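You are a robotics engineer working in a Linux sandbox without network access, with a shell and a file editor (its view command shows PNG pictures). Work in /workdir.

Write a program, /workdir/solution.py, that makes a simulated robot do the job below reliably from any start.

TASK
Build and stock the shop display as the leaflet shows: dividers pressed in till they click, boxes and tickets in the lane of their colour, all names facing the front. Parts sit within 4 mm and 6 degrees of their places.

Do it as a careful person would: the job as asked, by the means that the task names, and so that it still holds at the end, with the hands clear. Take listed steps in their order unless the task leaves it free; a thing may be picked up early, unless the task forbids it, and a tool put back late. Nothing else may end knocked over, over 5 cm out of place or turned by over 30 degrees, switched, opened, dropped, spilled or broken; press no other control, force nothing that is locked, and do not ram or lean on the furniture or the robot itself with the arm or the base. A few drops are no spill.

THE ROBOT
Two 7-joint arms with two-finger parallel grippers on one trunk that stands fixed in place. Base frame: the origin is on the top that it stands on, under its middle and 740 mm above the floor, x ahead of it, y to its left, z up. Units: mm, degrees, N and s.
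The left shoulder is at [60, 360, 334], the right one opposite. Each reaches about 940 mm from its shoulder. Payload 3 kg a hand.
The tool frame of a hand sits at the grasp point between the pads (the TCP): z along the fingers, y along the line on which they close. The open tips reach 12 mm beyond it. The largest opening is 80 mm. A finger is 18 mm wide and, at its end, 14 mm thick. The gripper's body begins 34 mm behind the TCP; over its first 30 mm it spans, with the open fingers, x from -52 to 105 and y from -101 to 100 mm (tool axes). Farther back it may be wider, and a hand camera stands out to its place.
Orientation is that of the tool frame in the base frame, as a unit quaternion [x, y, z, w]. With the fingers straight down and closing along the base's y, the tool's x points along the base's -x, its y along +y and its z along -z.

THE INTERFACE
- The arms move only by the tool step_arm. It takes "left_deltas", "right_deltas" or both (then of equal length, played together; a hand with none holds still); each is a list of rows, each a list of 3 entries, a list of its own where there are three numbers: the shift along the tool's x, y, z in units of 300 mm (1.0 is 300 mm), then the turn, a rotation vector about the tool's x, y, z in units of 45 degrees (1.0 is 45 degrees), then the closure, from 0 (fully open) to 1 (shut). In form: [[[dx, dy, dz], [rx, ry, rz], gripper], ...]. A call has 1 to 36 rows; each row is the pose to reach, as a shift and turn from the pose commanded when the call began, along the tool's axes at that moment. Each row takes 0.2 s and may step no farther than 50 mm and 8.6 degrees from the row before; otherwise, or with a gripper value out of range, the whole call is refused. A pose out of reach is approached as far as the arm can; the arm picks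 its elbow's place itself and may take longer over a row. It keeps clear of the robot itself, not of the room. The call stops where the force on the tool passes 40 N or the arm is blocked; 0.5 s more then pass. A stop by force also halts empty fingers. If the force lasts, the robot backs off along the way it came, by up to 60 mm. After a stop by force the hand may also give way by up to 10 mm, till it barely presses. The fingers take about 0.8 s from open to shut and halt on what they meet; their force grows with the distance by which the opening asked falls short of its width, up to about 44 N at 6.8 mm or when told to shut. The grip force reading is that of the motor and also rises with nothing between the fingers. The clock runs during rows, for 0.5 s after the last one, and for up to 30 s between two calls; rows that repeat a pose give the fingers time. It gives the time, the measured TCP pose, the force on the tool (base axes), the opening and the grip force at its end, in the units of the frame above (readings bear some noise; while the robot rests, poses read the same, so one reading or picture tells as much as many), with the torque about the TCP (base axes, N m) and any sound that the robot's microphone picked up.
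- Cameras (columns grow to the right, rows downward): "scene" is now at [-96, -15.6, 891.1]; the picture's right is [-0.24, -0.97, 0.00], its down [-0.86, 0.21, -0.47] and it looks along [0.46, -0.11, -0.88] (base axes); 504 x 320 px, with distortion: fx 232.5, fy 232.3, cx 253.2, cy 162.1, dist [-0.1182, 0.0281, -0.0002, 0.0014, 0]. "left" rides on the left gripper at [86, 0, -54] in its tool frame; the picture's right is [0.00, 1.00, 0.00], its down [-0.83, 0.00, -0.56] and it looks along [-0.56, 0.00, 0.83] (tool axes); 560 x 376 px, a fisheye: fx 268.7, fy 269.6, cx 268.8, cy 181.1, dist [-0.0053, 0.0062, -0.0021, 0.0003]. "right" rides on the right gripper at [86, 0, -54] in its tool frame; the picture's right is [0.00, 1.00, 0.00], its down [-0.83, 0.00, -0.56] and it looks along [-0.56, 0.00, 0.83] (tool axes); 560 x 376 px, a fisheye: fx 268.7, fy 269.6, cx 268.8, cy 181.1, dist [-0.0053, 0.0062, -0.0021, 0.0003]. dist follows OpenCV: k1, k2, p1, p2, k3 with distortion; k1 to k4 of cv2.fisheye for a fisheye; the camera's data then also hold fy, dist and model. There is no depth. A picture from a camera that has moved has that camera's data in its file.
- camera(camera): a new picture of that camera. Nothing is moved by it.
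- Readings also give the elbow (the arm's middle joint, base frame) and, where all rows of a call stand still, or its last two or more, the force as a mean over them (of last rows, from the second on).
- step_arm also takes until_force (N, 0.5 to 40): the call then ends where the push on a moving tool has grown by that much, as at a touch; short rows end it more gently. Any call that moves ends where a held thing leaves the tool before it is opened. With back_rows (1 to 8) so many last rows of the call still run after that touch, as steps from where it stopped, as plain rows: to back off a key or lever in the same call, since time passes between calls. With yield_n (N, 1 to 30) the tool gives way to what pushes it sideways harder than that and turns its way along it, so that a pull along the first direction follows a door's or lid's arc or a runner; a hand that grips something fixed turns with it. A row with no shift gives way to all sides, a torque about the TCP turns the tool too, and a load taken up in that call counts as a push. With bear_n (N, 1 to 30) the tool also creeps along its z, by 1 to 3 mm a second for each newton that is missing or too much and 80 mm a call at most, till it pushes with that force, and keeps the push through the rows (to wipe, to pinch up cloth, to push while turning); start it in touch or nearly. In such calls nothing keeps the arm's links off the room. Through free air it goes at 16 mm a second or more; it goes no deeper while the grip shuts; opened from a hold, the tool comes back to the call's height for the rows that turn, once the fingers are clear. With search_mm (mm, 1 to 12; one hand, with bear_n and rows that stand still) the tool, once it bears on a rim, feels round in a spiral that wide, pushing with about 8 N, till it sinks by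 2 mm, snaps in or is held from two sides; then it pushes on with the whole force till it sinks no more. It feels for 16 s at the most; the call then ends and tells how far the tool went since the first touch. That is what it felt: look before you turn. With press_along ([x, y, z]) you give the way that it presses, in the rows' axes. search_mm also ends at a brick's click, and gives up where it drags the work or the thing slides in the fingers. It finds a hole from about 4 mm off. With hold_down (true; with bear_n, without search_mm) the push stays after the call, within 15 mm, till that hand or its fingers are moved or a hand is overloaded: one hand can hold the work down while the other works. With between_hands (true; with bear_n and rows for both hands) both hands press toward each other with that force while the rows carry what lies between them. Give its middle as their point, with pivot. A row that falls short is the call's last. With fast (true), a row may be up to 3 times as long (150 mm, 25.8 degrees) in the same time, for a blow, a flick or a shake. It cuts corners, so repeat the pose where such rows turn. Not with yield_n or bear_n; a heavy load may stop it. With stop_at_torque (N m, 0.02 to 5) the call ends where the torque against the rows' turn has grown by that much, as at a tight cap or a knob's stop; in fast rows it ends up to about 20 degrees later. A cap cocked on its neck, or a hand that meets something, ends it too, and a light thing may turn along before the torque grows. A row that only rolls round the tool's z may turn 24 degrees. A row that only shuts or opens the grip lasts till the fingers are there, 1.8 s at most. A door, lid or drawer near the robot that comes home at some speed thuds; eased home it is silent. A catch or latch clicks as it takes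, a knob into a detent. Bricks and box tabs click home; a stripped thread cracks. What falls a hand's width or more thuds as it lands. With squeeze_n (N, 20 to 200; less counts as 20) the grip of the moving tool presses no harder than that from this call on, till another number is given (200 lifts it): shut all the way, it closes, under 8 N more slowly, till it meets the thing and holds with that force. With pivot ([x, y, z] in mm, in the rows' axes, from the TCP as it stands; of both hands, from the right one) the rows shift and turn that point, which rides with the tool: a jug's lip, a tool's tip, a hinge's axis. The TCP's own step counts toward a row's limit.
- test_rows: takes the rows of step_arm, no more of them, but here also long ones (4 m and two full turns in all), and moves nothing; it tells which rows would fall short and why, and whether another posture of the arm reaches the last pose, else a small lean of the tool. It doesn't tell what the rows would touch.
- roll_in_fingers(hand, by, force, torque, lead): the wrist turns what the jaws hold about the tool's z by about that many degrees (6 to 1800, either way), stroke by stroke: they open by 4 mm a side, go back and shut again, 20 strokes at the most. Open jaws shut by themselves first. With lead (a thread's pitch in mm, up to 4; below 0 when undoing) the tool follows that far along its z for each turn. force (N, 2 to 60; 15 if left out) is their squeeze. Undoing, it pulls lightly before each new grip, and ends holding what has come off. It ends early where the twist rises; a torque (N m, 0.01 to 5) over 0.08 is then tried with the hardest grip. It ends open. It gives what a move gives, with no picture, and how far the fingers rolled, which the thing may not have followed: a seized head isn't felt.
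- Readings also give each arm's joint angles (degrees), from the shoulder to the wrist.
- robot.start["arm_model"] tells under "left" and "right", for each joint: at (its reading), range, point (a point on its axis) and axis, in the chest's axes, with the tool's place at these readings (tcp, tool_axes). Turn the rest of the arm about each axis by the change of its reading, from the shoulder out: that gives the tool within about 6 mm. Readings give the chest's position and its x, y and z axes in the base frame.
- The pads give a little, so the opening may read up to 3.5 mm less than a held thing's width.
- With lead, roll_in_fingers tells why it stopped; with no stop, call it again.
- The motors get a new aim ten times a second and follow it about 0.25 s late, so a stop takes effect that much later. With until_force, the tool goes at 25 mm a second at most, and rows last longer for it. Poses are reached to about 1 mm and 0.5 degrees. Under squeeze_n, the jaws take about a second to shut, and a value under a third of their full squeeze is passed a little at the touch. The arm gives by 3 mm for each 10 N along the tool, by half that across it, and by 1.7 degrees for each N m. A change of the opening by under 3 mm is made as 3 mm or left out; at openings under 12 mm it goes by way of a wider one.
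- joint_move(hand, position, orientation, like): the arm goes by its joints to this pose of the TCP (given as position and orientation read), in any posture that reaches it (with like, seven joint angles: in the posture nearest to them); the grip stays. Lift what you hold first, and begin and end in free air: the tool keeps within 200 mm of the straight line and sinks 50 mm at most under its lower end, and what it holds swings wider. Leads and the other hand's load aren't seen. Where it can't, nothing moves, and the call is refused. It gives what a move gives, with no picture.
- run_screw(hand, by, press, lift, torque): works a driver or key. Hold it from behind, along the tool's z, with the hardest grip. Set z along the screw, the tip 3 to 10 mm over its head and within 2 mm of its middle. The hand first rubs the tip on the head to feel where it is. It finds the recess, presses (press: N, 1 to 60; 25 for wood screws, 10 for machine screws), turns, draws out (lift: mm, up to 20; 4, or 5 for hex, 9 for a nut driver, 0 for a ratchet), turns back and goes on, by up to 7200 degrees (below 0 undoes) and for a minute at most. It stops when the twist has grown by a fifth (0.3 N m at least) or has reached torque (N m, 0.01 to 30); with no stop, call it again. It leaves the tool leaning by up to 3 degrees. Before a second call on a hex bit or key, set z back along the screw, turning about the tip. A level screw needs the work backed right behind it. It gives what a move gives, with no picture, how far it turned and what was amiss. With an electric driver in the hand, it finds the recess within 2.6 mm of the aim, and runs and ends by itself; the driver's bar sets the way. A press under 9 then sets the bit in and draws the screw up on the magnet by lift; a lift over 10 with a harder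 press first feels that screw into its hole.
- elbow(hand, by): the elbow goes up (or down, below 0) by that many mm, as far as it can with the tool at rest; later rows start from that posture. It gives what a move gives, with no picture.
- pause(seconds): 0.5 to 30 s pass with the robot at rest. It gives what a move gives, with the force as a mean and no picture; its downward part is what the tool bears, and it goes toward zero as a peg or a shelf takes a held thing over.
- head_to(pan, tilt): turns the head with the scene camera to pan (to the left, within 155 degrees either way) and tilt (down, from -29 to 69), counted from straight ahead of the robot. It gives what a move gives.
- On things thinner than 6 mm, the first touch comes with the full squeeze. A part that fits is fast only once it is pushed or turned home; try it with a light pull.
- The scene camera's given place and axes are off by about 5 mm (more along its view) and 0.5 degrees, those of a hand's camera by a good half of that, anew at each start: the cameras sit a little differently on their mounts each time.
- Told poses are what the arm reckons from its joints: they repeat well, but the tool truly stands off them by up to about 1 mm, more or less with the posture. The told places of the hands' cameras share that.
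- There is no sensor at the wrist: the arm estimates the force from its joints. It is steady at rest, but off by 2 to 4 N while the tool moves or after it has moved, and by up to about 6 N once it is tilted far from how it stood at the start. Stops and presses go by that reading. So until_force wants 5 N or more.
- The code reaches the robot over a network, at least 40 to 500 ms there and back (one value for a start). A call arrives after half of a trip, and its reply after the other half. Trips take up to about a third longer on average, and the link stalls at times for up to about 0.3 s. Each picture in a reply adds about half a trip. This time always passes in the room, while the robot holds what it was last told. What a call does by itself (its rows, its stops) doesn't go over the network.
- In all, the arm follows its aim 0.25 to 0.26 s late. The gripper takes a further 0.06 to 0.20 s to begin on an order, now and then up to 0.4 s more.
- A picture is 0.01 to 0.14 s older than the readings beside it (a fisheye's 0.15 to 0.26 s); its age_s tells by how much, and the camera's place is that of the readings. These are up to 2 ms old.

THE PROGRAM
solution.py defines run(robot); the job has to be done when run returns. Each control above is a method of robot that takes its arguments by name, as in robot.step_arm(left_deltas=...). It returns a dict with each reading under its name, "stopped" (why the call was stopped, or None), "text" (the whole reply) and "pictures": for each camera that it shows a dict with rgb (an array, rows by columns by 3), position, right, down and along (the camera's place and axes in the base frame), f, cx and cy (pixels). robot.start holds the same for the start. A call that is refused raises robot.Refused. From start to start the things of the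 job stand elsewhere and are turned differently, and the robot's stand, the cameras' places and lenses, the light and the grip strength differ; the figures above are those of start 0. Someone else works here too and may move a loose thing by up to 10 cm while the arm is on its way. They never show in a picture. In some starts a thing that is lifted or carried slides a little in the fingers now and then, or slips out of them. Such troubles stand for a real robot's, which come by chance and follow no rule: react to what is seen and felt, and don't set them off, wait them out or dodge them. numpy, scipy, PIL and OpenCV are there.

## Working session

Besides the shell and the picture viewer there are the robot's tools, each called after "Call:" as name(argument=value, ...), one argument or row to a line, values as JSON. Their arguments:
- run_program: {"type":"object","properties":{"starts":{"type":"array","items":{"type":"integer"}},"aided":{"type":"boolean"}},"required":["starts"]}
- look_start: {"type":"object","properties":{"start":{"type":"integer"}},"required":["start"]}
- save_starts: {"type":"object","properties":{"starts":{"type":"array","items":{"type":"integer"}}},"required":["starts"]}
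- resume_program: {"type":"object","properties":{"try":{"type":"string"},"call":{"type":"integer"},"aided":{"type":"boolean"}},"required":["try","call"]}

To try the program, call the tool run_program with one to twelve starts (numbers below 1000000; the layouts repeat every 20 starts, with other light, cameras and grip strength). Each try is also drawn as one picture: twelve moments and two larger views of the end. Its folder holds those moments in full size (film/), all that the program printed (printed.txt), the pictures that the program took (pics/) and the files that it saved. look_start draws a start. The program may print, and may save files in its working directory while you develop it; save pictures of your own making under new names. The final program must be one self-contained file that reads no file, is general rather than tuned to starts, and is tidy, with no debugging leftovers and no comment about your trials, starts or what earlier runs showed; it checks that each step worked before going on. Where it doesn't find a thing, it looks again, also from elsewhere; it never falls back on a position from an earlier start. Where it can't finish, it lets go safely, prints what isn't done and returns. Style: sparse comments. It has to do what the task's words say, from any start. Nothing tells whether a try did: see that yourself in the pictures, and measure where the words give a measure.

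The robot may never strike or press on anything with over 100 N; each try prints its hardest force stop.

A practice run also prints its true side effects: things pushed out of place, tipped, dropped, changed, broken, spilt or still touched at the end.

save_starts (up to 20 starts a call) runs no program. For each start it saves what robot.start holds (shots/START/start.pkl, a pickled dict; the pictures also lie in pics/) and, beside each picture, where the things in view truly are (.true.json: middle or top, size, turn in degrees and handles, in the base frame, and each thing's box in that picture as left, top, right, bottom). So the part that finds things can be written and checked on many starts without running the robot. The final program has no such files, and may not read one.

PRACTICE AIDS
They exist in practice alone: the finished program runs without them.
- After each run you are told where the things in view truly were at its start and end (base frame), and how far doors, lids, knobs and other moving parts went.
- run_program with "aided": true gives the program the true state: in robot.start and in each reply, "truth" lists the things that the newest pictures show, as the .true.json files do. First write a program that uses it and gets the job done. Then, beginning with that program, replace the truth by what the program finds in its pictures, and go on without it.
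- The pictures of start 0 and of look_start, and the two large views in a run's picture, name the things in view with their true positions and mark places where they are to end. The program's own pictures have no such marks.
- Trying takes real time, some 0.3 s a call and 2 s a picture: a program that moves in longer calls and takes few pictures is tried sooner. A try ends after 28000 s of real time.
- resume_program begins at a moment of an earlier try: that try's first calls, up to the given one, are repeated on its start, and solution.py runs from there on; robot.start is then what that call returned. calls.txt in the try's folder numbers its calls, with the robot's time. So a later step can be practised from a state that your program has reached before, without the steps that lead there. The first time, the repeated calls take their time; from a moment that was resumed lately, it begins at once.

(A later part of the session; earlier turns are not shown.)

```bash
cd /workdir && cat src/c_arm.py src/zz_dev.py; cat dev/build.sh dev/resume.sh
```

```text
# ---------------------------------------------------------------- arms

UPPER_ARM, FOREARM, FLANGE = 327, 393, 207


class Arm:
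    def __init__(self, robot, name):
        self.robot, self.name = robot, name
        self.side = 1 if name == 'left' else -1
        self.shoulder = np.array([60.0, 360 * self.side, 334])
        self.home = self.aloft(135 if name == 'left' else 0)
        self.limit = -215 if name == 'left' else -360
        self.mount_error, self.wood, self.base = np.eye(4), None, None
        self.load, self.hold, self.width, self.origin = None, None, 0, None
        self.heard = ''
        self.read(robot.start)
        self.aim = self.tool
        self.asked = min(self.opening, 80.0)

    def read(self, reply):
        name = self.name
        self.tool = pose(reply[name + '_position'], Rotation.from_quat(reply[name + '_orientation']).as_matrix())
        self.force = np.array(reply[name + '_contact_force'])
        self.opening, self.sag = reply[name + '_grip_width'], abs(reply[name + '_joint angles'][2])
        self.heard += ' '.join(line for line in reply['text'].split('\n') if line.startswith('heard'))

    def bearing(self, T):
        x, y, _ = backed(T, FLANGE)[:3, 3] - self.shoulder
        return np.degrees(np.arctan2(y, x))

    def split(self, T):
        """The tool's lean, its turn, and the turn's distance from the middle of the wrist's range."""
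        axis = cross(-Z, T[:3, 2])
        lean = unit(axis) * np.degrees(np.arctan2(np.linalg.norm(axis), -T[2, 2]))
        middle = self.bearing(T) - 45 * self.side
        off = (heading(rot(-lean) @ T[:3, :3]) - middle + 180) % 360 - 180
        return lean, middle + off, off

    def stretch(self, T):
        flange = backed(T, FLANGE)[:3, 3] - self.shoulder
        out = unit(flange * (1, 1, 0))
        return np.linalg.norm(flange - 88 * unit(out - (out @ T[:3, 2]) * T[:3, 2]))

    def roll(self, T):
        """How far the last joint is from the middle of its range, with the elbow straight up."""
        flange = backed(T, FLANGE)[:3, 3] - self.shoulder
        hinge = unit(cross(Z, flange))
        for _ in range(3):
            wrist = flange - 88 * cross(T[:3, 2], hinge)
            far = np.clip(np.linalg.norm(wrist), 100, 715)
            dip = 12 + np.degrees(np.arccos((far ** 2 + FOREARM ** 2 - UPPER_ARM ** 2) / (2 * far * FOREARM)))
            hinge = unit(cross(rot(dip * unit(cross(Z, wrist))) @ wrist, T[:3, 2]))
        rough = self.split(T)[2]
        roll = np.degrees(np.arctan2(-hinge @ T[:3, 0], hinge @ T[:3, 1])) + 45 * self.side
        return max(abs(rough), abs(rough + (roll - rough + 180) % 360 - 180))

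    def reaches(self, T):
        return (T[2, 2] < -0.25 and T[1, 3] * self.side > self.limit and 220 < self.stretch(T) < 705
                and self.roll(T) < 155)

    def strain(self, T):
        return max(0, self.roll(T) - 125) / 20 + self.stretch(T) / 400

    def outward(self, T):
        """The pose, moved away from the shoulder if the elbow cannot fold that far."""
        for _ in range(30):
            if self.stretch(T) > 220:
                break
            T = shifted(T, 6 * unit((T[:3, 3] - self.shoulder) * (1, 1, 0)))
        return T

    def aloft(self, bearing, off=0.0):
        """An upright pose at the shoulder's height, in that direction from it."""
        return pose(self.shoulder + rot(Z * bearing) @ (430, 0, -14), hand_turn(bearing - 45 * self.side + off))

    def above(self, T):
        """The pose aloft that is nearest to T and clear of the wall."""
        bearing = np.clip(self.bearing(T), -60 if self.side > 0 else -20, 60)
        return self.aloft(bearing, np.clip(self.split(T)[2], -140, 140))

    def line(self, A, B, step=35.0, turn=7.5):
        (lean0, yaw0, _), (lean1, yaw1, _) = self.split(A), self.split(B)
        d = B[:3, 3] - A[:3, 3]
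        n = int(np.ceil(max(1, np.linalg.norm(d) / step,
                            np.hypot(np.linalg.norm(lean1 - lean0), yaw1 - yaw0) / turn)))
        return [pose(A[:3, 3] + d * t, rot(lean0 + (lean1 - lean0) * t) @ hand_turn(yaw0 + (yaw1 - yaw0) * t))
                for t in np.arange(1, n + 1) / n]

    def through(self, goals, step=35.0, turn=7.5):
        return [T for A, B in pairwise([self.aim, *goals]) for T in self.line(A, B, step, turn)]

    def rows(self, path):
        back, rows, turn = inv(self.aim), [], np.zeros(3)
        for D in (back @ T for T in path):
            v = rotvec(D)
            turn = min(v, v - 360 * unit(v), key=lambda w: np.linalg.norm(w - turn))
            rows.append([list(D[:3, 3] / 300), list(turn / 45), float(1 - self.asked / 80)])
        return {self.name + '_deltas': rows}

    def manages(self, goals):
        """Asks the robot whether the arm gets through these poses."""
        path = self.through(goals, 200, 45)
        try:
            return 'short' not in self.robot.test_rows(**self.rows(path))['text']
        except self.robot.Refused:
            return False

    def play(self, path, touching=False, **options):
        """Runs through the poses; True if the guard on the force ended the move."""
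        while path:
            back = inv(self.aim)
            n = next((k for k, T in enumerate(path[:36]) if np.linalg.norm(rotvec(back @ T)) > 165), 36)
            part, path = path[:n], path[n:]
            reply = self.robot.step_arm(**self.rows(part), **options)
            self.read(reply)
            start, self.aim = self.aim, part[-1]
            miss = self.tool[:3, 3] - self.aim[:3, 3]
            skew = rotvec(self.tool @ inv(self.aim))
            if reply['stopped']:
                self.aim = self.tool
                if 'until_force' in options and 'the force on the tool' in reply['stopped']:
                    return True
                raise (Blocked if 'blocked' in reply['stopped'] else Trouble)(reply['stopped'].split(';')[0])
            if touching:
                if 'out of reach' in reply['text']:
                    self.aim = self.tool
                    break
                continue
            if np.linalg.norm(miss) > 5 or np.linalg.norm(skew) > 3:
                self.aim = self.tool
                raise Blocked(f'the {self.name} arm fell short')
            # Rows count from the commanded pose, which is only known through the readings.
            gain = min(1.0, 0.4 + np.linalg.norm(self.aim[:3, 3] - start[:3, 3]) / 300)
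            self.aim = pose(self.aim[:3, 3] + gain * miss, rot(0.3 * skew) @ self.aim[:3, :3])
        return False

    def move(self, *goals, step=35.0, **options):
        return self.play(self.through([T for goal in goals for T in (goal, goal)], step), **options)

    def swing(self, T):
        """Goes by the joints, into the posture with the elbow straight up."""
        if abs(self.bearing(T) - self.bearing(self.aim)) > 105:
            self.swing(self.aloft((self.bearing(T) + self.bearing(self.aim)) / 2))
        like = [-self.side * self.bearing(T), 0, 0, 140, 0, 45, self.side * self.split(T)[2] - 45]
        try:
            reply = self.robot.joint_move(hand=self.name, position=list(T[:3, 3]), like=like,
                                          orientation=list(Rotation.from_matrix(T[:3, :3]).as_quat()))
        except self.robot.Refused:
            raise Blocked(f'the {self.name} arm cannot swing round') from None
        self.read(reply)
        self.aim = self.tool if reply['stopped'] else T
        if reply['stopped']:
            raise Blocked(reply['stopped'].split(';')[0])

    def grip(self, opening, **options):
        self.asked = opening
        self.play([self.aim] * 2, touching=True, **options)

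    def holds(self):
        return self.opening > max(self.width - 4, 1.5)

    def look(self):
        return View(self.robot.camera(camera=self.name)['pictures'][self.name], self)

# ---- dev hook
import pickle as _pickle, traceback as _tb
np.set_printoptions(precision=2, suppress=True, linewidth=200, legacy='1.25')
_run = run
_spy = None
def note(*a):
    with open('notes.txt', 'a') as f: print(f'[{len(_spy.log) - 1}]', *a, file=f)
def truth(t):
    tr = [x for x in _spy.log[-1][2].get('truth', []) if x['name'].endswith(t.kind)]
    if not tr: return ''
    x = min(tr, key=lambda x: np.linalg.norm(t.middle - x['centre']))
    return f"<err {(t.middle - x['centre']).round(1)} yaw {(heading(t.pose) - x['yaw'] - 90 + 180) % 360 - 180:.0f} tilt {x['tilt']}>"
class _Spy:
    def __init__(s, r): s._r = r; s.start = r.start; s.Refused = r.Refused; s.log = [('start', {}, r.start)]
    def __getattr__(s, n):
        def f(**k):
            try: out = getattr(s._r, n)(**k)
            except s.Refused as e:
                s.log.append((n, k, {'refused': str(e), 'pictures': {}})); note('REFUSED', n, str(e)[:200]); raise
            keep = {a: b for a, b in out.items() if a != 'pictures'}
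            keep['pictures'] = {c: {a: (b if a != 'rgb' else cv2.imencode('.png', b)[1]) for a, b in p.items()} for c, p in out['pictures'].items()}
            s.log.append((n, k, keep))
            if out.get('stopped') and 'as much as was asked' not in out['stopped']: note('STOP', out['stopped'])
            if n == 'test_rows' and 'short' in out['text']: note('TEST', out['text'][:130])
            if 'right_elbow' in out:
                s.last = out
                if out['right_elbow'][1] < -450: note('WIDE', out['right_elbow'], out['right_joint angles'])
            return out
        return f
def run(robot):
    global _spy
    _spy = _Spy(robot)
    try: _run(_spy)
    except SystemExit: pass
    finally: _pickle.dump(_spy.log, open('log.pkl', 'wb'))
_snaps = []
_RESUME = None
_ARM = ('mount_error', 'wood', 'base', 'aim', 'asked')
def _dump(job):
    b = job.bench; f = lambda t: dict({k: v for k, v in vars(t).items() if k != 'shape'}, framed=t.shape is FRAMED_RAIL)
    return _pickle.dumps(dict(base=f(b.base), things=[f(t) for t in b.things], holders=[f(t) for t in b.holders], fixed=[f(t) for t in b.fixed], furniture=[f(t) for t in b.furniture], bare=b.bare.astype(np.float16),
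        arms=[{k: getattr(a, k) for k in _ARM} for a in job.arms], active=job.arms.index(job.active), done=job.done))
def _restore(job, s):
    s = _pickle.loads(s); b = job.bench
    def g(d):
        t = Thing(d['kind'], d['pose'], d['colour'], FRAMED_RAIL if d.get('framed') else None); vars(t).update(d); return t
    b.base = g(s['base']); b.bare = s['bare'].astype(float)
    for k in ('things', 'holders'): setattr(b, k, [g(d) for d in s[k]])
    b.furniture = [Thing('furniture', b.base.pose), Thing('board', b.base.pose)]
    for a, d in zip(job.arms, s['arms']): d.pop('home', 0); vars(a).update(d)
    job.active = job.arms[s['active']]; job.done = s.get('done', [])
_install, _ready, _next, _play, _bring = Job.complete, Job.get_ready, Job.next_plan, Arm.play, Job.bring
_DROPS = globals().get('_DROPS', {})
_drop = dict(left=None, n=0, rng=None, picks=None)
def _inst(job, stage):
    k = STAGES.index(stage)
    if _RESUME and k > _RESUME[2]: raise SystemExit
    try: _install(job, stage)
    except Trouble as t: note('GAVE UP', k, t); print('GAVE UP', k, t)
def _snap(job, tag):
    _snaps.append((tag, len(_spy.log) - 1 + (_RESUME[3] if _RESUME else 0), _dump(job))); _pickle.dump(_snaps, open('snaps.pkl', 'wb'))
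_find, _around = Job.find, Job.look_around
def _fnd(job, *a):
    _snap(job, len(_spy.log) - 1); return _find(job, *a)
def _arnd(job, point, *a):
    _snap(job, ('around', len(_spy.log) - 1, point)); return _around(job, point, *a)
def _nxt(job, things, goal):
    t0 = __import__('time').time(); plan = _next(job, things, goal)
    note('plan', [(str(m.thing), m.arm.name, m.grip.pose[:3, 3].round().tolist(), m.grip.width, m.target[:3, 3].round().tolist()) for m in plan], round(__import__('time').time() - t0))
    return plan
def _rdy(job):
    if _RESUME:
        _restore(job, __import__('zlib').decompress(__import__('base64').b64decode(_RESUME[1])))
        if _RESUME[4] is not None: job.look_around(np.array(_RESUME[4]))
    else: _ready(job)
def _brng(job, arm, T):
    if _drop['rng'] is None:
        _drop['rng'] = rng = np.random.default_rng(int(100 * sum(_spy.start['left_position']) + _spy.start['time']))
        _drop['picks'] = {k: int(rng.integers(n)) for k, n in _DROPS.items()}
    k = arm.load.kind
    if k in _drop['picks']:
        if _drop['picks'][k] == 0: _drop['left'] = _drop['rng'].uniform(70, 160)
        _drop['picks'][k] -= 1
    try: _bring(job, arm, T)
    finally: _drop['left'] = None
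def _ply(arm, path, **o):
    if _drop['left'] is not None and arm.load:
        p = arm.aim[:3, 3]
        for i, T in enumerate(path):
            _drop['left'] -= np.linalg.norm(T[:3, 3] - p); p = T[:3, 3]
            if _drop['left'] < 0:
                _drop['left'] = None; _play(arm, path[:i + 1], touching=True); a = arm.asked
                arm.asked = arm.width + 12; _play(arm, [arm.aim] * 4, touching=True); arm.asked = a; _play(arm, [arm.aim] * 2, touching=True)
                note('DROPPED', str(arm.load), arm.tool[:3, 3]); raise Trouble('the held thing left the tool')
    return _play(arm, path, **o)
Job.complete, Job.get_ready, Job.find, Job.look_around, Job.next_plan, Job.bring, Arm.play = _inst, _rdy, _fnd, _arnd, _nxt, _brng, _ply
#!/bin/bash
# build.sh [final]
cd /workdir
if [ "$1" = final ]; then cat src/[a-y]_*.py > solution.py; else cat src/[a-y]_*.py $1 src/zz_dev.py > solution.py; fi
python -m py_compile solution.py && wc -l solution.py
#!/bin/bash
# resume.sh RUN LOGCALL [LASTSTAGE] : resumes at the last snapshot at or before that log index
cd /workdir; dev/build.sh $EXTRA >/dev/null
python - "$@" <<'P'
import sys,pickle,zlib,base64
run,k=sys.argv[1],int(sys.argv[2]); last=int(sys.argv[3]) if len(sys.argv)>3 else 99
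tag,call,s=[x for x in pickle.load(open(f'runs/{run}/snaps.pkl','rb')) if (x[0] if isinstance(x[0],int) else x[0][1])<=k][-1]
pt=None if isinstance(tag,int) else [float(v) for v in tag[2]]
open('solution.py','a').write(f'_RESUME = ({k}, {base64.b64encode(zlib.compress(s))!r}, {last}, {call}, {pt})\n'); print('tag',tag,'call',call)
P
```

```bash
cd /workdir && cat src/a_geometry.py
```

```text
"""Builds and stocks the shop display: dividers, rail, boxes, back panel, tickets."""
from collections import Counter
from contextlib import suppress
from dataclasses import dataclass, replace
from functools import lru_cache
from itertools import islice, pairwise, product

import cv2
import numpy as np
from scipy.ndimage import gaussian_filter1d
from scipy.spatial.transform import Rotation

X, Y, Z = np.eye(3)
DOWN = np.diag([-1.0, 1.0, -1.0])


class Trouble(Exception):
    """A step did not work; the caller looks again and retries."""


class Blocked(Trouble):
    """The arm cannot get there."""


# ---------------------------------------------------------------- geometry

def rot(v):
    return cv2.Rodrigues(np.radians(np.asarray(v, float)))[0]


def rotvec(R):
    return Rotation.from_matrix(R[:3, :3]).as_rotvec(degrees=True)


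def pose(t=(0, 0, 0), R=np.eye(3)):
    T = np.eye(4)
    T[:3, :3], T[:3, 3] = R, t
    return T


def inv(T):
    return pose(-T[:3, :3].T @ T[:3, 3], T[:3, :3].T)


def carry(T, points):
    return np.asarray(points, float) @ T[:3, :3].T + T[:3, 3]


def shifted(T, d):
    return pose(T[:3, 3] + d, T[:3, :3])


def at_height(T, z):
    return shifted(T, Z * (z - T[2, 3]))


def backed(T, distance):
    return shifted(T, -distance * T[:3, 2])


def raised(tool, distance):
    """The tool, drawn up along the plane of its pads."""
    return shifted(tool, distance * unit(Z - tool[2, 1] * tool[:3, 1]))


def twist(v, about=np.zeros(3)):
    """Shift by v[:3] and turn by v[3:] about a point."""
    R = rot(v[3:])
    return pose(about + v[:3] - R @ about, R)


def unit(v):
    return v / (np.linalg.norm(v, axis=-1, keepdims=True) + 1e-9)


def cross(a, b):
    return np.array([a[1] * b[2] - a[2] * b[1], a[2] * b[0] - a[0] * b[2], a[0] * b[1] - a[1] * b[0]])


def angle(a, b):
    return np.degrees(np.arccos(np.clip(unit(a) @ unit(b), -1, 1)))


def heading(T):
    return np.degrees(np.arctan2(-T[0, 1], T[1, 1]))


def grid(*axes):
    return np.stack(np.meshgrid(*axes, indexing='ij'), -1).reshape(-1, len(axes))


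def spread(lo, hi, step):
    return np.linspace(lo, hi, max(2, int(np.ceil((hi - lo) / step)) + 1))


class Prism:
    """A convex, anticlockwise (x, z) outline drawn out along y."""

    def __init__(self, outline, y0, y1):
        y0, y1 = sorted((y0, y1))
        p = np.array(outline, float)
        n = len(p)
        self.corners = np.array([(x, y, z) for y in (y0, y1) for x, z in p])
        side = np.roll(p, -1, 0) - p
        self.normals = np.r_[unit(np.c_[side[:, 1], np.zeros(n), -side[:, 0]]), [-Y, Y]]
        self.offsets = np.r_[(self.normals[:n] * self.corners[:n]).sum(1), -y0, y1]
        self.edges = [e for i in range(n) for e in (
            (i, (i + 1) % n, i, n), (n + i, n + (i + 1) % n, i, n + 1), (i, n + i, i, (i - 1) % n))]


def block(x0, x1, y0, y1, z0, z1):
    (x0, x1), (z0, z1) = sorted((x0, x1)), sorted((z0, z1))
    return Prism([(x0, z0), (x1, z0), (x1, z1), (x0, z1)], y0, y1)


def drum(radius, y0, y1):
    turns = np.arange(16) * np.pi / 8
    return Prism(radius * np.c_[np.cos(turns), np.sin(turns)], y0, y1)


class Shape:
    """A union of prisms, with sample points on its edges."""

    def __init__(self, prisms, step=None):
        self.prisms = prisms
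        corners = np.concatenate([p.corners for p in prisms])
        self.lo, self.hi = corners.min(0), corners.max(0)
        self.middle, self.radius = (self.lo + self.hi) / 2, np.linalg.norm(self.hi - self.lo) / 2
        self.corners = grid(*zip(self.lo, self.hi))
        if step:
            self.sample_edges(step)

    def distance(self, points):
        return np.min([(points @ p.normals.T - p.offsets).max(-1) for p in self.prisms], 0)

    def sample_edges(self, step):
        rows = []
        for p in self.prisms:
            for a, b, f, g in p.edges:
                a, b = p.corners[a], p.corners[b]
                n = max(2, int(np.linalg.norm(b - a) / step))
                rows += [(a + (b - a) * (k + 0.5) / n, unit(b - a), p.normals[f], p.normals[g])
                         for k in range(n)]
        at, along, f, g = np.array(rows).transpose(1, 0, 2)
        t = (np.arange(24) + 0.5) * np.pi / 12
        ring = np.cos(t)[:, None, None] * f + np.sin(t)[:, None, None] * np.cross(along, f)
        buried = (self.distance(at + 0.2 * ring) < 0).sum(0)
        keep = (buried != 12) & (buried < 24)
        self.at, self.along, self.faces = at[keep], along[keep], np.stack([f, g])[:, keep]
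        self.convex = buried[keep] < 12

    def hides(self, eye, points):
        d = points - eye
        near = 1 - 0.4 / np.linalg.norm(d, axis=1)
        hidden = np.zeros(len(points), bool)
        if not (np.linalg.norm(np.cross(unit(d), self.middle - eye), axis=1) < self.radius).any():
            return hidden
        for p in self.prisms:
            rate = d @ p.normals.T + 1e-9
            t = (p.offsets - 0.05 - p.normals @ eye) / rate
            enter = np.where(rate < 0, t, -np.inf).max(1)
            leave = np.where(rate > 0, t, np.inf).min(1)
            hidden |= (enter < leave) & (enter < near) & (leave > 0)
        return hidden


# The kit. A part's x runs to its back, y to the left, z up from its foot.
LANES = {'teal': 54.0, 'orange': 0.0, 'purple': -54.0}
SLOTS = (81.0, 27.0, -27.0, -81.0)
BOARD = 9.0


def notched(height):
    cuts = [-91] + [y + s * 2.5 for y in sorted(SLOTS) for s in (-1, 1)] + [91]
    return [block(-2, 2, -91, 91, 14.3, height)] + [
        block(-2, 2, a, b, 0, 14.3) for a, b in zip(cuts[::2], cuts[1::2])]


def lane(y):
    return [block(-39.2, -6.2, y - 23.6, y + 23.6, 9, 21), block(-6.2, 39.2, y - 24.5, y + 24.5, 9, 44.4),
            block(-6.2, 1.6, y - 21.6, y + 21.6, 44.4, 50)]


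BASE = Shape(
    [block(-62, 62, -96, 96, 0, 9)] + [b for y in LANES.values() for b in lane(y)]
    + [block(-39.2, 39.2, s * 84.6, s * 91, 9, 21) for s in (1, -1)]
    + [block(s * 53, s * 58, y - 2.8, y + 2.8, 9, 17) for s in (1, -1) for y in SLOTS], 4)
DIVIDER = Shape(
    [Prism([(-39.5, 0), (39.5, 0), (39.5, 60), (34.6, 66), (-35.8, 41.8), (-39.5, 35.5)], -2, 2),
     block(-44.5, -39.5, -2, 2, 0, 14), block(39.5, 44.5, -2, 2, 0, 14),
     block(-52, -44.5, -2, 2, 0, 25.2), block(44.5, 52, -2, 2, 0, 38.5)], 2)
RAIL = Shape(notched(34) + [b for y in LANES.values() for b in (
    block(-9, -6, y - 23.5, y + 23.5, 0, 14), block(-6, -2, y - 23.5, y + 23.5, 0, 3))], 2.5)
FRAMED_RAIL = Shape(RAIL.prisms + [block(x, x + 3, -95, 95, 0, 4) for x in (-13, 3)]
                    + [block(-10, 3, y, y + 3, 0, 4) for y in (-95, 92)], 2.5)
PANEL = Shape(notched(152), 3)
BOX = Shape([block(-12.75, 12.75, -22.75, 22.75, 0, 71.8)], 2)
TICKET = Shape([block(-1.5, 1.5, -20, 20, 0, 38)], 1.5)
SHAPES = {
    'base': BASE, 'divider': DIVIDER, 'rail': RAIL, 'panel': PANEL, 'box': BOX, 'ticket': TICKET,
    'divider holder': Shape([block(a * 22, a * 38, b * 3, b * 7.4, 0, 14) for a in (1, -1) for b in (1, -1)], 2),
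    'ticket holder': Shape([block(a * 2.4, a * 6.5, -18.6, 18.6, 0, 11.7) for a in (1, -1)], 1.5),
    'panel holder': Shape([block(a * 3, a * 8, b * 46, b * 64, 0, 14) for a in (1, -1) for b in (1, -1)], 2),
    # The kit's board and the shop's furniture, seen from the base.
    'board': Shape([block(-140, 140, -400, 400, -9, -1)], 10),
    'furniture': Shape([Prism([(155, -9), (400, -9), (400, 265), (355, 265)], 50, 600),
                        block(235, 400, -640, -60, -9, 160), block(-400, 600, -700, -640, -9, 900)], 20),
    'column': Shape([drum(106, 0, 480)], 40),
    'unseen': Shape([block(-150, 150, 140, 440, 0, 75), block(-150, 150, -440, -140, 0, 70),
                     block(85, 130, -440, -165, 0, 155)], 20),
    'pole': Shape([block(-60, 65, -60, 60, 0, 900)], 20)}

# The hand, in the tool's frame.
BODY = [(-19, 19, 101, -64, -34), (-25, 25, 101, -100, -64), (-52, -19, 25, -82, -42), (74, 105, 16, -86, -47),
        (25, 74, 8, -98, -68), (-45, 45, 45, -220, -100)]
MOUNT = pose((86.2, 0, -54.5), np.array([[0, -0.8269, -0.5624], [1, 0, 0], [0, -0.5624, 0.8269]]))


def fingers(opening, grow=0.0):
    return [block(-x - grow, x + grow, s * (opening / 2 + y0 - grow), s * (opening / 2 + y1 + grow),
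                  z0 - grow, z1 + grow)
            for s in (1, -1) for x, y0, y1, z0, z1 in (
                (9, 0, 14, -6, 12), (10, 6, 21, -14, -6), (10.5, 8, 27, -34, -14))]


@lru_cache(None)
def hand(opening):
    body = [block(x0 - 3, x1 + 3, -y - 3, y + 3, z0, z1 + 3) for x0, x1, y, z0, z1 in BODY]
    return Shape(body + fingers(opening), 6)


def hand_turn(yaw, tilt=0.0):
    """Fingers down, turned by yaw; a positive tilt lifts the camera's side."""
    return rot(Z * yaw) @ rot(Y * tilt) @ DOWN


def aimed(target, yaw, down, distance):
    """The tool pose whose camera looks at the target."""
    R = hand_turn(yaw, down - 55.8)
    return pose(np.asarray(target) - R @ (distance * MOUNT[:3, 2] + MOUNT[:3, 3]), R)
```

```bash
cd /workdir && cat src/b_vision.py
```

```text
class Thing:
    def __init__(self, kind, T, colour=None, shape=None):
        self.kind, self.shape, self.pose = kind, shape or SHAPES[kind], T
        self.colour = colour or kind
        self.quality = self.seen = self.evidence = self.inside = self.plain = 0.0
        self.placed = self.handled = False

    def at(self, T):
        return Thing(self.kind, T, self.colour, self.shape)

    @property
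    def middle(self):
        return carry(self.pose, self.shape.middle)

    @property
    def upright(self):
        return self.pose[2, 2] > 0.985

    @property
    def flat(self):
        return np.abs(self.pose[2, :3]).max() > 0.9995

    @property
    def heights(self):
        z = carry(self.pose, self.shape.at)[:, 2]
        return z.min(), z.max()

    def distance(self, points):
        return self.shape.distance(carry(inv(self.pose), points))

    def __str__(self):
        return self.kind if self.colour == self.kind else f'{self.colour} {self.kind}'


# ---------------------------------------------------------------- pictures

def ramp(x, lo, hi):
    return np.clip((x - lo) / (hi - lo), 0, 1)


def sample(image, uv):
    flat = np.ascontiguousarray(uv, np.float32).reshape(-1, 2)
    padded = np.resize(flat, (len(flat) // 1024 + 1, 1024, 2))
    out = cv2.remap(image, padded, None, cv2.INTER_LINEAR)
    return out.reshape(-1, *image.shape[2:])[:len(flat)].reshape(uv.shape[:-1] + image.shape[2:])


# The lanes' colours against grey: red over green and blue over green.
TINTS = {'teal': (-1, 0), 'orange': (0.6, -0.8), 'purple': (0.5, 0.85)}


class View:
    def __init__(self, picture, arm=None):
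        self.arm, self.rgb = arm, picture['rgb']
        axes = np.array([picture['right'], picture['down'], picture['along']]).T
        self.told = pose(picture['position'], Rotation.from_matrix(axes).as_matrix())
        self.focal = np.array([picture['f'], picture['fy']])
        self.centre = np.array([picture['cx'], picture['cy']])
        self.dist, self.fisheye = picture['dist'], picture['model'] == 'fisheye'
        soft = cv2.GaussianBlur(self.rgb.astype(np.float32), (0, 0), 0.7)
        self.tone = np.log(soft + 40)
        r, g, b = np.log(soft + 4).transpose(2, 0, 1)
        self.hue = np.dstack([r - g, b - g, (r + g + b) / 3])
        self.open = np.pad(np.ones(np.subtract(r.shape, 10), np.float32), 5)
        self.maps = {}
        if arm:
            rows, columns = np.indices(r.shape)
            palm = [block(-19, 20, y, y + 20, -64, -33) for y in range(-100, 100, 20)]
            self.open *= np.hypot(columns - self.centre[0], rows - self.centre[1]) < 280
            self.open *= 1 - self.cover(palm + fingers(arm.opening, 1.0), arm.tool, 2)

    def camera(self):
        return self.told @ self.arm.mount_error if self.arm else self.told

    def lens(self, p):
        k = self.dist
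        r = np.hypot(p[..., 0], p[..., 1]) + 1e-9
        if self.fisheye:
            t = np.minimum(np.arctan2(r, p[..., 2]), 1.6)
            bent = t * np.polyval([k[3], k[2], k[1], k[0], 1], t * t)
        else:
            t = r / np.maximum(p[..., 2], 1)
            bent = t * np.polyval([k[4], k[1], k[0], 1], t * t)
        return p[..., :2] * (bent / r)[..., None] * self.focal + self.centre

    def project(self, points):
        return self.lens(carry(inv(self.camera()), points))

    def cover(self, prisms, T, grow):
        mask = np.zeros(self.open.shape, np.uint8)
        t = np.linspace(0, 1, 9)[:, None, None]
        for p in prisms:
            a, b = p.corners[np.array(p.edges)[:, :2].T]
            uv = self.project(carry(T, (a + t * (b - a)).reshape(-1, 3)))
            cv2.fillConvexPoly(mask, cv2.convexHull(np.round(uv).astype(np.int32)), 1)
        return cv2.dilate(mask, np.ones((2 * grow + 1,) * 2, np.uint8))

    def shows(self, points, others):
        seen = sample(self.open, self.project(points)) > 0.99
        for thing in others:
            back = inv(thing.pose)
            seen &= ~thing.shape.hides(carry(back, self.camera()[:3, 3]), carry(back, points))
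        return seen

    def wood(self):
        if self.arm and self.arm.wood is not None:
            return self.arm.wood
        return np.median(self.hue[self.open > 0, :2], 0) + (0.18, -0.3)

    def likeness(self, colour):
        """How much each pixel looks like that colour, judged against the board's wood."""
        if colour not in self.maps:
            u, v = (self.hue[..., :2] - self.wood()).transpose(2, 0, 1)
            light = self.hue[..., 2]
            if colour == 'wood':
                like = ramp(-np.hypot(u, v), -0.16, -0.1)
            elif colour == 'header':
                like = ramp(u, 0.3, 0.6) * ramp(v, 0.1, 0.25)
            elif colour == 'teal':
                like = ramp(-u, 0.42, 0.6)
            elif colour == 'orange':
                like = ramp(u - v, 0.25, 0.45) * ramp(-v, 0.05, 0.2)
            elif colour == 'purple':
                like = ramp(v + 0.5 * u, 0.45, 0.62) * ramp(v - u, 0.25, 0.4)
            elif colour == 'panel':
                like = ramp(u + 0.4 * v, 0.02, 0.1) * ramp(v, 0.13, 0.22) * ramp(u - v, -0.5, -0.38)
            else:
                around = cv2.morphologyEx(light, cv2.MORPH_CLOSE, np.ones((35, 35), np.uint8))
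                dull = ramp(-np.hypot(u + 0.15, v - 0.3), -0.5, -0.35)
                if colour == 'rail':
                    grey = ramp(-np.hypot(u + 0.2, v - 0.37), -0.16, -0.09) * ramp(u + v, 0.07, 0.13)
                    like = np.maximum(grey, ramp(around - light, 0.3, 0.7) * dull)
                else:
                    like = (ramp(v - 0.5 * u, 0.09, 0.18) * ramp(-np.abs(u + 0.45 * v), -0.13, -0.07)
                            * ramp(light - around, -0.9, -0.6) * dull)
            self.maps[colour] = like.astype(np.float32)
        return self.maps[colour]

    def ink(self, colour, uv, seen):
        """How far the print hides a part's own colour at these pixels."""
        if colour == 'panel':
            return sample(self.likeness('header'), uv)
        tint = sample(self.hue, uv)[:, :2] - self.wood() - (-0.2, 0.37)
        depth = tint @ unit(np.array(TINTS[colour]))
        return 1 - ramp(depth / max(np.percentile(depth[seen], 85), 0.4), 0.25, 0.85)

    def votes(self, colour, others):
        """For or against a part of that colour at each pixel; neither where a known thing accounts for it."""
        like = np.maximum(self.likeness(colour), self.likeness('header') * (colour == 'panel'))
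        like = cv2.morphologyEx(like, cv2.MORPH_CLOSE, np.ones((9, 9), np.uint8))
        pro, con = like * self.open, (1 - like) * self.open
        for thing in others:
            con *= 1 - self.cover(thing.shape.prisms, thing.pose, 1)
            if colour in LANES and thing.kind == 'base':
                pro *= 1 - self.cover(lane(LANES[colour]), thing.pose, 2)
            elif colour not in LANES or colour == thing.colour:
                pro *= 1 - self.cover(thing.shape.prisms, thing.pose, 2)
        return cv2.GaussianBlur(pro - con, (0, 0), 1.5)


class Edges:
    """The edges of a thing that a view should show, and the picture's profile across them."""

    def __init__(self, view, thing, others, reach):
        shape, T = thing.shape, thing.pose
        eye = carry(inv(T), view.camera()[:3, 3])
        facing = ((eye - shape.at) * shape.faces).sum(-1) > 0
        clipped = thing.kind == 'ticket' and thing.upright and T[2, 3] < BOARD + 3
        k = np.flatnonzero(facing.any(0) & (shape.at[:, 2] > (13 if clipped else -1)))
        k = k[view.shows(carry(T, shape.at[k]), [thing] + others)]
        self.view, self.at = view, shape.at[k]
        self.outline = (shape.convex & ~facing.all(0))[k]
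        self.uv = view.project(carry(T, self.at))
        along = view.project(carry(T, self.at + shape.along[k])) - self.uv
        self.length = np.linalg.norm(along, axis=1)
        along = unit(along)
        out = view.project(carry(T, self.at + 0.3 * shape.faces[:, k].sum(0))) - self.uv
        self.normal = along[:, ::-1] * (-1, 1)
        self.normal *= np.where((self.normal * out).sum(1) < 0, -1, 1)[:, None]
        self.steps = np.arange(-reach, reach + 0.1, 0.5)
        self.across = self.uv[:, None] + self.steps[:, None] * self.normal[:, None]
        strip = sum(sample(view.tone, self.across + s * along[:, None]) for s in (-1.5, 0, 1.5)) / 3
        self.strength = np.linalg.norm(np.gradient(strip, 0.5, axis=1), axis=2) * sample(view.open, self.across)

    def response(self, colour):
        response = self.strength / (self.strength + 0.08)
        if colour != 'base':
            like = self.view.likeness(colour)
            step = 1.5 * self.normal[:, None]
            leaving = sample(like, self.across - step) - sample(like, self.across + step)
            response = response + 0.7 * self.outline[:, None] * leaving
        return response

    def nearest(self, within):
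        """The offset of the strongest edge nearby, and its weight."""
        s = self.strength
        peak = (s[:, 1:-1] >= s[:, 2:]) & (s[:, 1:-1] > s[:, :-2])
        score = peak * s[:, 1:-1] * np.exp(-0.5 * (self.steps[1:-1] / (0.6 * within)) ** 2)
        j, i = score.argmax(1) + 1, np.arange(len(s))
        a, b, c = s[i, j - 1], s[i, j], s[i, j + 1]
        offset = self.steps[j] + np.clip(0.25 * (a - c) / (a - 2 * b + c - 1e-9), -0.5, 0.5)
        return offset, peak.any(1) * ramp(b, 0.02, 0.12) * np.minimum(self.length, 1)

    def rates(self, T, moves, camera=False):
        """Pixels that each edge shifts by, for each small move of the thing or the camera."""
        back = inv(self.view.camera())
        return np.array([((self.view.lens(carry(inv(M) @ back @ T if camera else back @ T @ M, self.at))
                           - self.uv) * self.normal).sum(1) for M in moves]).T


def best_offset(rates, response):
    rng = np.random.default_rng(0)
    best, rows = np.zeros((1, rates.shape[1])), np.arange(len(rates))
    for scale, blur in ((1.0, 4.0), (0.4, 2.5), (0.15, 1.2), (0.06, 0.7)):
        x = np.r_[best, best[rng.integers(len(best), size=1000)] + scale * rng.normal(size=(1000, best.shape[1]))]
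        column = np.clip(np.round(2 * x @ rates.T).astype(int) + response.shape[1] // 2, 0, response.shape[1] - 1)
        score = gaussian_filter1d(response, blur, axis=1)[rows, column].mean(1) - 0.003 * (x ** 2).sum(1)
        best = x[np.argsort(-score)[:12]]
    return best[0]


def fit(thing, views, others, freedom, searches=1, calibrate=None):
    """Moves a copy of the thing onto the edges in the views. Each row of freedom is a likely twist."""
    freedom = np.diag(freedom) if np.ndim(freedom) == 1 else freedom
    thing = thing.at(thing.pose)
    moves = [twist(0.1 * row) for row in freedom]
    mounting = np.diag([3, 3, 3, 0.4, 0.4, 0.4])
    drift = np.zeros(len(moves) + (6 if calibrate else 0))
    for within in [None] * searches + [2.5, 1.8, 1.3, 1.3]:
        edges = [Edges(view, thing, others, 3 if within else 28) for view in views]
        edges = [e for e in edges if len(e.at)]
        if sum(len(e.at) for e in edges) < 12:
            return thing
        rates = 10 * np.concatenate([e.rates(thing.pose, moves) for e in edges])
        if calibrate:
            rates = np.c_[rates, 10 * np.concatenate(
                [e.rates(thing.pose, [twist(0.1 * row) for row in mounting], True) for e in edges])]
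        if within:
            offset, weight = np.concatenate([e.nearest(within) for e in edges], axis=1)
            x = np.zeros(len(drift))
            for _ in range(6):
                w = weight / (1 + ((offset - rates @ x) / (0.5 * within)) ** 2) ** 2
                x = np.linalg.solve(rates.T @ (rates * w[:, None]) + np.eye(len(x)), rates.T @ (w * offset) - drift)
        else:
            every = len(rates) // 700 + 1
            x = best_offset(rates[::every], np.concatenate([e.response(thing.colour) for e in edges])[::every])
        drift += x
        thing.pose = thing.pose @ twist(x[:len(moves)] @ freedom)
        if calibrate:
            calibrate.mount_error = calibrate.mount_error @ twist(x[len(moves):] @ mounting)
    length = np.concatenate([np.minimum(e.length, 1) for e in edges])
    outline = length * np.concatenate([e.outline for e in edges])
    hit = (np.abs(offset - rates @ x) < 1.0) * ramp(weight / (length + 1e-9), 0, 0.3)
    thing.seen = outline.sum()
    thing.quality = hit @ outline / (thing.seen + 5)
    thing.evidence = (hit - 0.4) @ length
    if thing.kind != 'base':
        inside = np.concatenate([sample(e.view.likeness(thing.colour), e.uv - 2 * e.normal) for e in edges])
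        thing.inside = inside @ outline / (thing.seen + 1e-9)
        thing.quality *= ramp(thing.inside, 0, 0.45)
    return thing


def standing(kind, colour, views, others, lo, hi, count):
    """Upright poses on the board where the views agree on the thing's colour, and not around it."""
    shape, cell = SHAPES[kind], 2.0
    levels = shape.hi[2] * np.array([0.3, 0.6, 0.9])
    xs, ys = (np.arange(lo[k], hi[k], cell) for k in (0, 1))
    points = grid(xs, ys, BOARD + levels)
    votes, counts = 0, 0
    for view in views:
        free = view.open.copy()
        for thing in others:
            free *= 1 - view.cover(thing.shape.prisms, thing.pose, 1)
        both = sample(np.dstack([free * (2 * view.likeness(colour) - 1), free]), view.project(points))
        votes, counts = votes + both[:, 0], counts + both[:, 1]
    votes = (votes / (counts + 0.7)).reshape(len(xs), len(ys), -1).astype(np.float32)
    rest = pose(-shape.middle * (1, 1, 0))
    half = int(np.linalg.norm((shape.hi - shape.lo)[:2]) / 2 / cell) + 6
    span = cell * np.arange(-half, half + 1)
    gap = shape.distance(carry(inv(rest), grid(span, span, levels))).reshape(len(span), len(span), -1)
    inner, rim = ramp(-gap, -1, 0.5), (gap > 4) & (gap < 10)
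    kernel = (inner / inner.sum() - 0.6 * rim / rim.sum()).astype(np.float32)
    yaws = np.arange(0, 360 if kind == 'divider' else 180, 180 // (half + 4))
    scores = []
    for yaw in yaws:
        turned = cv2.warpAffine(kernel, cv2.getRotationMatrix2D((half, half), int(yaw), 1), kernel.shape[:2])
        turned = turned.reshape(kernel.shape)
        scores.append(sum(cv2.filter2D(votes[..., k], -1, turned[..., k], borderType=cv2.BORDER_REPLICATE)
                          for k in range(len(levels))))
    best, turn = np.max(scores, 0), yaws[np.argmax(scores, 0)]
    found = []
    while len(found) < count and best.max() > 0.28:
        i, j = np.unravel_index(best.argmax(), best.shape)
        found.append(Thing(kind, pose((xs[i], ys[j], BOARD), rot(Z * turn[i, j])) @ rest, colour))
        cv2.circle(best, (int(j), int(i)), 10, -1, -1)
    return found


def skin(shape, step):
    """Points on the faces of a shape's bounds, with normals as long as the area that each stands for."""
    size = shape.hi - shape.lo
    points, normals = [], []
    for (k, axis), sign in product(enumerate((X, Y, Z)), (-1, 1)):
        cells = np.where(axis, 1, np.ceil(size / step))
        at = shape.lo + (grid(*map(np.arange, cells)) + 0.5) * size / cells
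        at = at[shape.distance(at) < 3] + sign * axis * size / 2
        points += list(at - shape.middle)
        normals += [sign * axis * size.prod() / size[k] / cells.prod()] * len(at)
    return np.array(points), np.array(normals)


def tumbled(kind, colour, views, others, furniture, lo, hi, count):
    """Poses, any way up, in which the thing's outline covers most of its colour and little else."""
    shape, rng = SHAPES[kind], np.random.default_rng(0)
    at, normals = skin(shape, np.sqrt((shape.hi - shape.lo) @ np.roll(shape.hi - shape.lo, 1) / 45))
    maps = [view.votes(colour, others) for view in views]

    def score(turns, middles):
        R = turns.as_matrix().transpose(0, 2, 1)
        middles[:, 2] = np.maximum(middles[:, 2], -(at @ R)[..., 2].min(1))
        points = at @ R + middles[:, None]
        return sum((np.maximum((unit(view.camera()[:3, 3] - points) * (normals @ R)).sum(-1), 0)
                    * sample(votes, view.project(points))).sum(1) for view, votes in zip(views, maps))

    seeds = grid(np.arange(lo[0], hi[0], 5), np.arange(lo[1], hi[1], 5), np.arange(3, 100, 7))
    agreed = np.mean([sample(cv2.blur(votes, (9, 9)), view.project(seeds)) for view, votes in zip(views, maps)], 0)
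    seeds, agreed = seeds[agreed > 0.2], (agreed - seeds[:, 2] / 1000)[agreed > 0.2]
    agreed[np.any([thing.distance(seeds) < 0 for thing in others + furniture], 0)] = 0
    found = []
    while len(found) < count and agreed.max(initial=0) > 0.2:
        seed = seeds[agreed.argmax()]
        turns = Rotation.from_quat(rng.normal(size=(3000, 4)))
        turns = Rotation.concatenate([turns[:1500], Rotation.from_rotvec(rng.uniform(0, 7, (1500, 1)) * Z)
                                      * Rotation.create_group('O')[rng.integers(24, size=1500)]])
        middles = seed + rng.normal(size=(3000, 3)) * (0.35 * shape.radius, 0.35 * shape.radius, 5)
        for keep, scale in ((80, 1), (50, 0.8), (30, 0.6), (20, 0.4), (10, 0.25), (5, 0.15)):
            best = np.resize(np.argsort(-score(turns, middles))[:keep], 1000)
            noise = scale * rng.normal(size=(2, 1000, 3)) * (np.arange(1000) >= keep)[:, None]
            turns = Rotation.from_rotvec(8 / shape.radius * noise[0]) * turns[best]
            middles = middles[best] + 5 * noise[1]
        k = score(turns, middles).argmax()
        found.append(Thing(kind, pose(middles[k], turns[k].as_matrix()) @ pose(-shape.middle), colour))
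        agreed[(found[-1].distance(seeds) < 10) | (np.linalg.norm(seeds - seed, axis=1) < 25)] = 0
    return found


STANDING = {'box': [4, 4, 0.7, 0.5, 0.5, 8], 'ticket': [3, 3, 0.5, 0.3, 0.5, 6], 'divider': [4, 3, 0.7, 2, 0.3, 3],
            'rail': [3, 5, 0.7, 0.3, 1, 2], 'panel': [4, 5, 0.7, 0.3, 3, 2]}
# What is printed on the parts: how much of each patch is inked, and where it lies.
PRINT = {'box': [(1.0, block(-14, -12, -19.5, 19.5, 23.8, 50.2)), (0.35, block(-14, -12, -18, 18, 57, 63.5)),
                 (0.9, block(12, 14, -18.5, 18.5, 4.5, 27)), (0.15, block(12, 14, -19, 19, 33, 66)),
                 (0.35, block(-2.2, 2.2, -19, 19, 71, 73))]
         + [(0.8, block(-14, -12, y - 2.5, y + 2.5, 11.4, 16.4)) for y in (-13.8, -4.6, 4.6, 13.8)],
         'ticket': [(1.0, block(-2, -1, -16, 16, 21, 34.5)), (0.3, block(-2, -1, -14, 14, 13.5, 19))],
         'panel': [(1.0, block(-3, -1, -91, 91, 112, 152))]}


def twists_about(point, axes, sizes):
    """Shifts along and turns about three axes through a point."""
    rows = np.diag(np.asarray(sizes, float)).reshape(6, 2, 3) @ axes.T
    rows[:, 0] -= np.cross(np.radians(rows[:, 1]), point)
    return rows.reshape(6, 6)


def looseness(thing):
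    """The twists by which a thing at rest may be off its supposed pose."""
    if thing.upright:
        return np.diag(STANDING[thing.kind])
    sizes = [4, 4, 0.7, 0.5, 0.5, 5] if thing.flat else [4, 4, 3, 4, 4, 5]
    return twists_about(thing.shape.middle, thing.pose[:3, :3].T, sizes)


def flips(thing):
    return [thing.pose @ twist(np.r_[0, 0, 0, v], thing.shape.middle) for v in (0 * Z, 180 * X, 180 * Z, 180 * Y)]


def laid_flat(thing):
    """The thing as it would rest on its lowest face, on the board or the table."""
    axes = thing.pose[:3, :3].T
    up = max(np.r_[axes, -axes], key=lambda axis: axis[2])
    thing = thing.at(twist(np.r_[0, 0, 0, unit(np.cross(up, Z)) * angle(up, Z)], thing.middle) @ thing.pose)
    low = thing.heights[0]
    return thing.at(shifted(thing.pose, Z * (BOARD * (low > BOARD / 2) - low)))


def read_print(thing, views, others):
    """Turns a symmetric thing the way its print shows; also tells how plain that is, from 0 to 1."""
    shape, step = thing.shape, thing.shape.radius / 40
    at, normals = skin(shape, step)
    inner = ((np.abs(at) < shape.hi - shape.middle - 2) | (normals != 0)).all(1)
    at, normals = carry(thing.pose, at[inner] + shape.middle), unit(normals[inner]) @ thing.pose[:3, :3].T
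    weight, ink = 1e-9, 0
    for view in views:
        sight = view.camera()[:3, 3] - at
        w = (ramp((unit(sight) * normals).sum(1), 0.15, 0.6) * ramp(step / np.linalg.norm(sight, axis=1), 0.001, 0.006)
             * view.shows(at, others) * (at[:, 2] > BOARD + 13 * thing.upright))
        if w.any():
            weight, ink = weight + w, ink + w * view.ink(thing.colour, view.project(at), w > 0)
    poses = flips(thing)
    if thing.kind == 'ticket':
        poses += flips(thing.at(thing.pose @ twist(np.r_[0, 0, 0, 90 * X], shape.middle)))
    prints = np.array([sum(level * (Shape([patch]).distance(carry(inv(T), at)) < 0) for level, patch in PRINT[thing.kind])
                       for T in poses])
    misfit = (np.minimum(weight, 1) * (prints - ink / weight) ** 2).sum(1) - 25 * np.array([T[2, 2] for T in poses])
    best = misfit.argmin()
    difference = (np.minimum(weight, 1) * (prints - prints[best]) ** 2).sum(1)
    rivals = [k for k, T in enumerate(poses) if k != best and (T[2, 2] > 0.9 or poses[best][2, 2] < 0.9)]
    thing.pose = poses[best]
    return ((misfit - misfit[best]) / (difference + 60))[rivals].min()


def settle(guess, views, others):
    """Fits a thing from a rough pose, whichever way round; plain tells how sure that is."""
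    kind = guess.kind
    if guess.upright and abs(guess.pose[2, 3] - BOARD) < 7:
        guess = laid_flat(guess)
    ways = [guess.pose] if kind in PRINT else flips(guess)[::2 if guess.upright else 1]
    shapes = [RAIL, FRAMED_RAIL] if kind == 'rail' and guess.upright else [SHAPES[kind]]
    fits = [max((fit(Thing(kind, T, guess.colour, shape), views, others, looseness(guess), 2) for shape in shapes),
                key=lambda t: t.evidence) for T in ways]
    best, *rest = sorted(fits, key=lambda t: -t.evidence)
    if kind == 'ticket' and guess.upright:
        leaning = max((fit(best.at(best.pose @ twist(np.r_[0, 0, 0, lean * Y], 25 * Z)), views, others, looseness(best))
                       for lean in (8, -8)), key=lambda t: t.evidence)
        best = leaning if leaning.evidence > 1.15 * best.evidence else best
    flat = laid_flat(best)
    if not guess.upright and np.linalg.norm(flat.middle - best.middle) < 4 and np.abs(best.pose[2, :3]).max() > 0.99:
        flat = fit(flat, views, others, looseness(flat) / 2)
        best = flat if flat.evidence > 0.85 * best.evidence else best
    if rest:
        best.plain = 1 - rest[0].evidence / max(best.evidence, 1)
    return best


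def sift(found, others, count):
    """The best fits that are clear of each other and of known things."""
    kept = []
    for thing in sorted(found, key=lambda t: -t.quality - 0.12 * t.upright):
        core = carry(thing.pose, (thing.shape.at + thing.shape.middle) / 2)
        if thing.quality > 0.5 and all((other.distance(core) < 0).mean() < 0.05 for other in others + kept):
            kept.append(thing)
    return kept[:count]


def detect(kind, colour, views, others, furniture, lo, hi, count):
    found = [settle(guess, views, others) for guess in standing(kind, colour, views, others, lo, hi, count + 3)]
    sure = [thing for thing in sift(found, others + furniture, count) if thing.quality > 0.75]
    if len(sure) < count:
        found += [settle(guess, views, others + sure)
                  for guess in tumbled(kind, colour, views, others + sure, furniture, lo, hi, count - len(sure) + 2)]
    return sift(found, others + furniture, count)


def spot_base(view):
    """The base's rough pose, from its three coloured lanes."""
    places = grid(np.arange(150, 600, 4), np.arange(-350, 350, 4), [BOARD])
    best = (0.6, None)
    for yaw in range(-45, 46, 5):
        R = rot(Z * yaw)
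        shares = []
        for colour, lane in LANES.items():
            tops = np.array([(x, lane + y, 21 if x < -6 else 44) for x in (-35, -20, 5, 20, 35) for y in (-18, 0, 18)])
            shares.append(sample(view.likeness(colour), view.project(places[:, None] + tops @ R.T)).mean(1))
        score = np.mean(shares, 0) * (np.min(shares, 0) > 0.4) - abs(yaw) / 1000
        if score.max() > best[0]:
            best = score.max(), pose(places[score > score.max() - 0.03].mean(0), R)
    return best[1]
```

```bash
cd /workdir && dev/build.sh
```

```text
1811 solution.py
```

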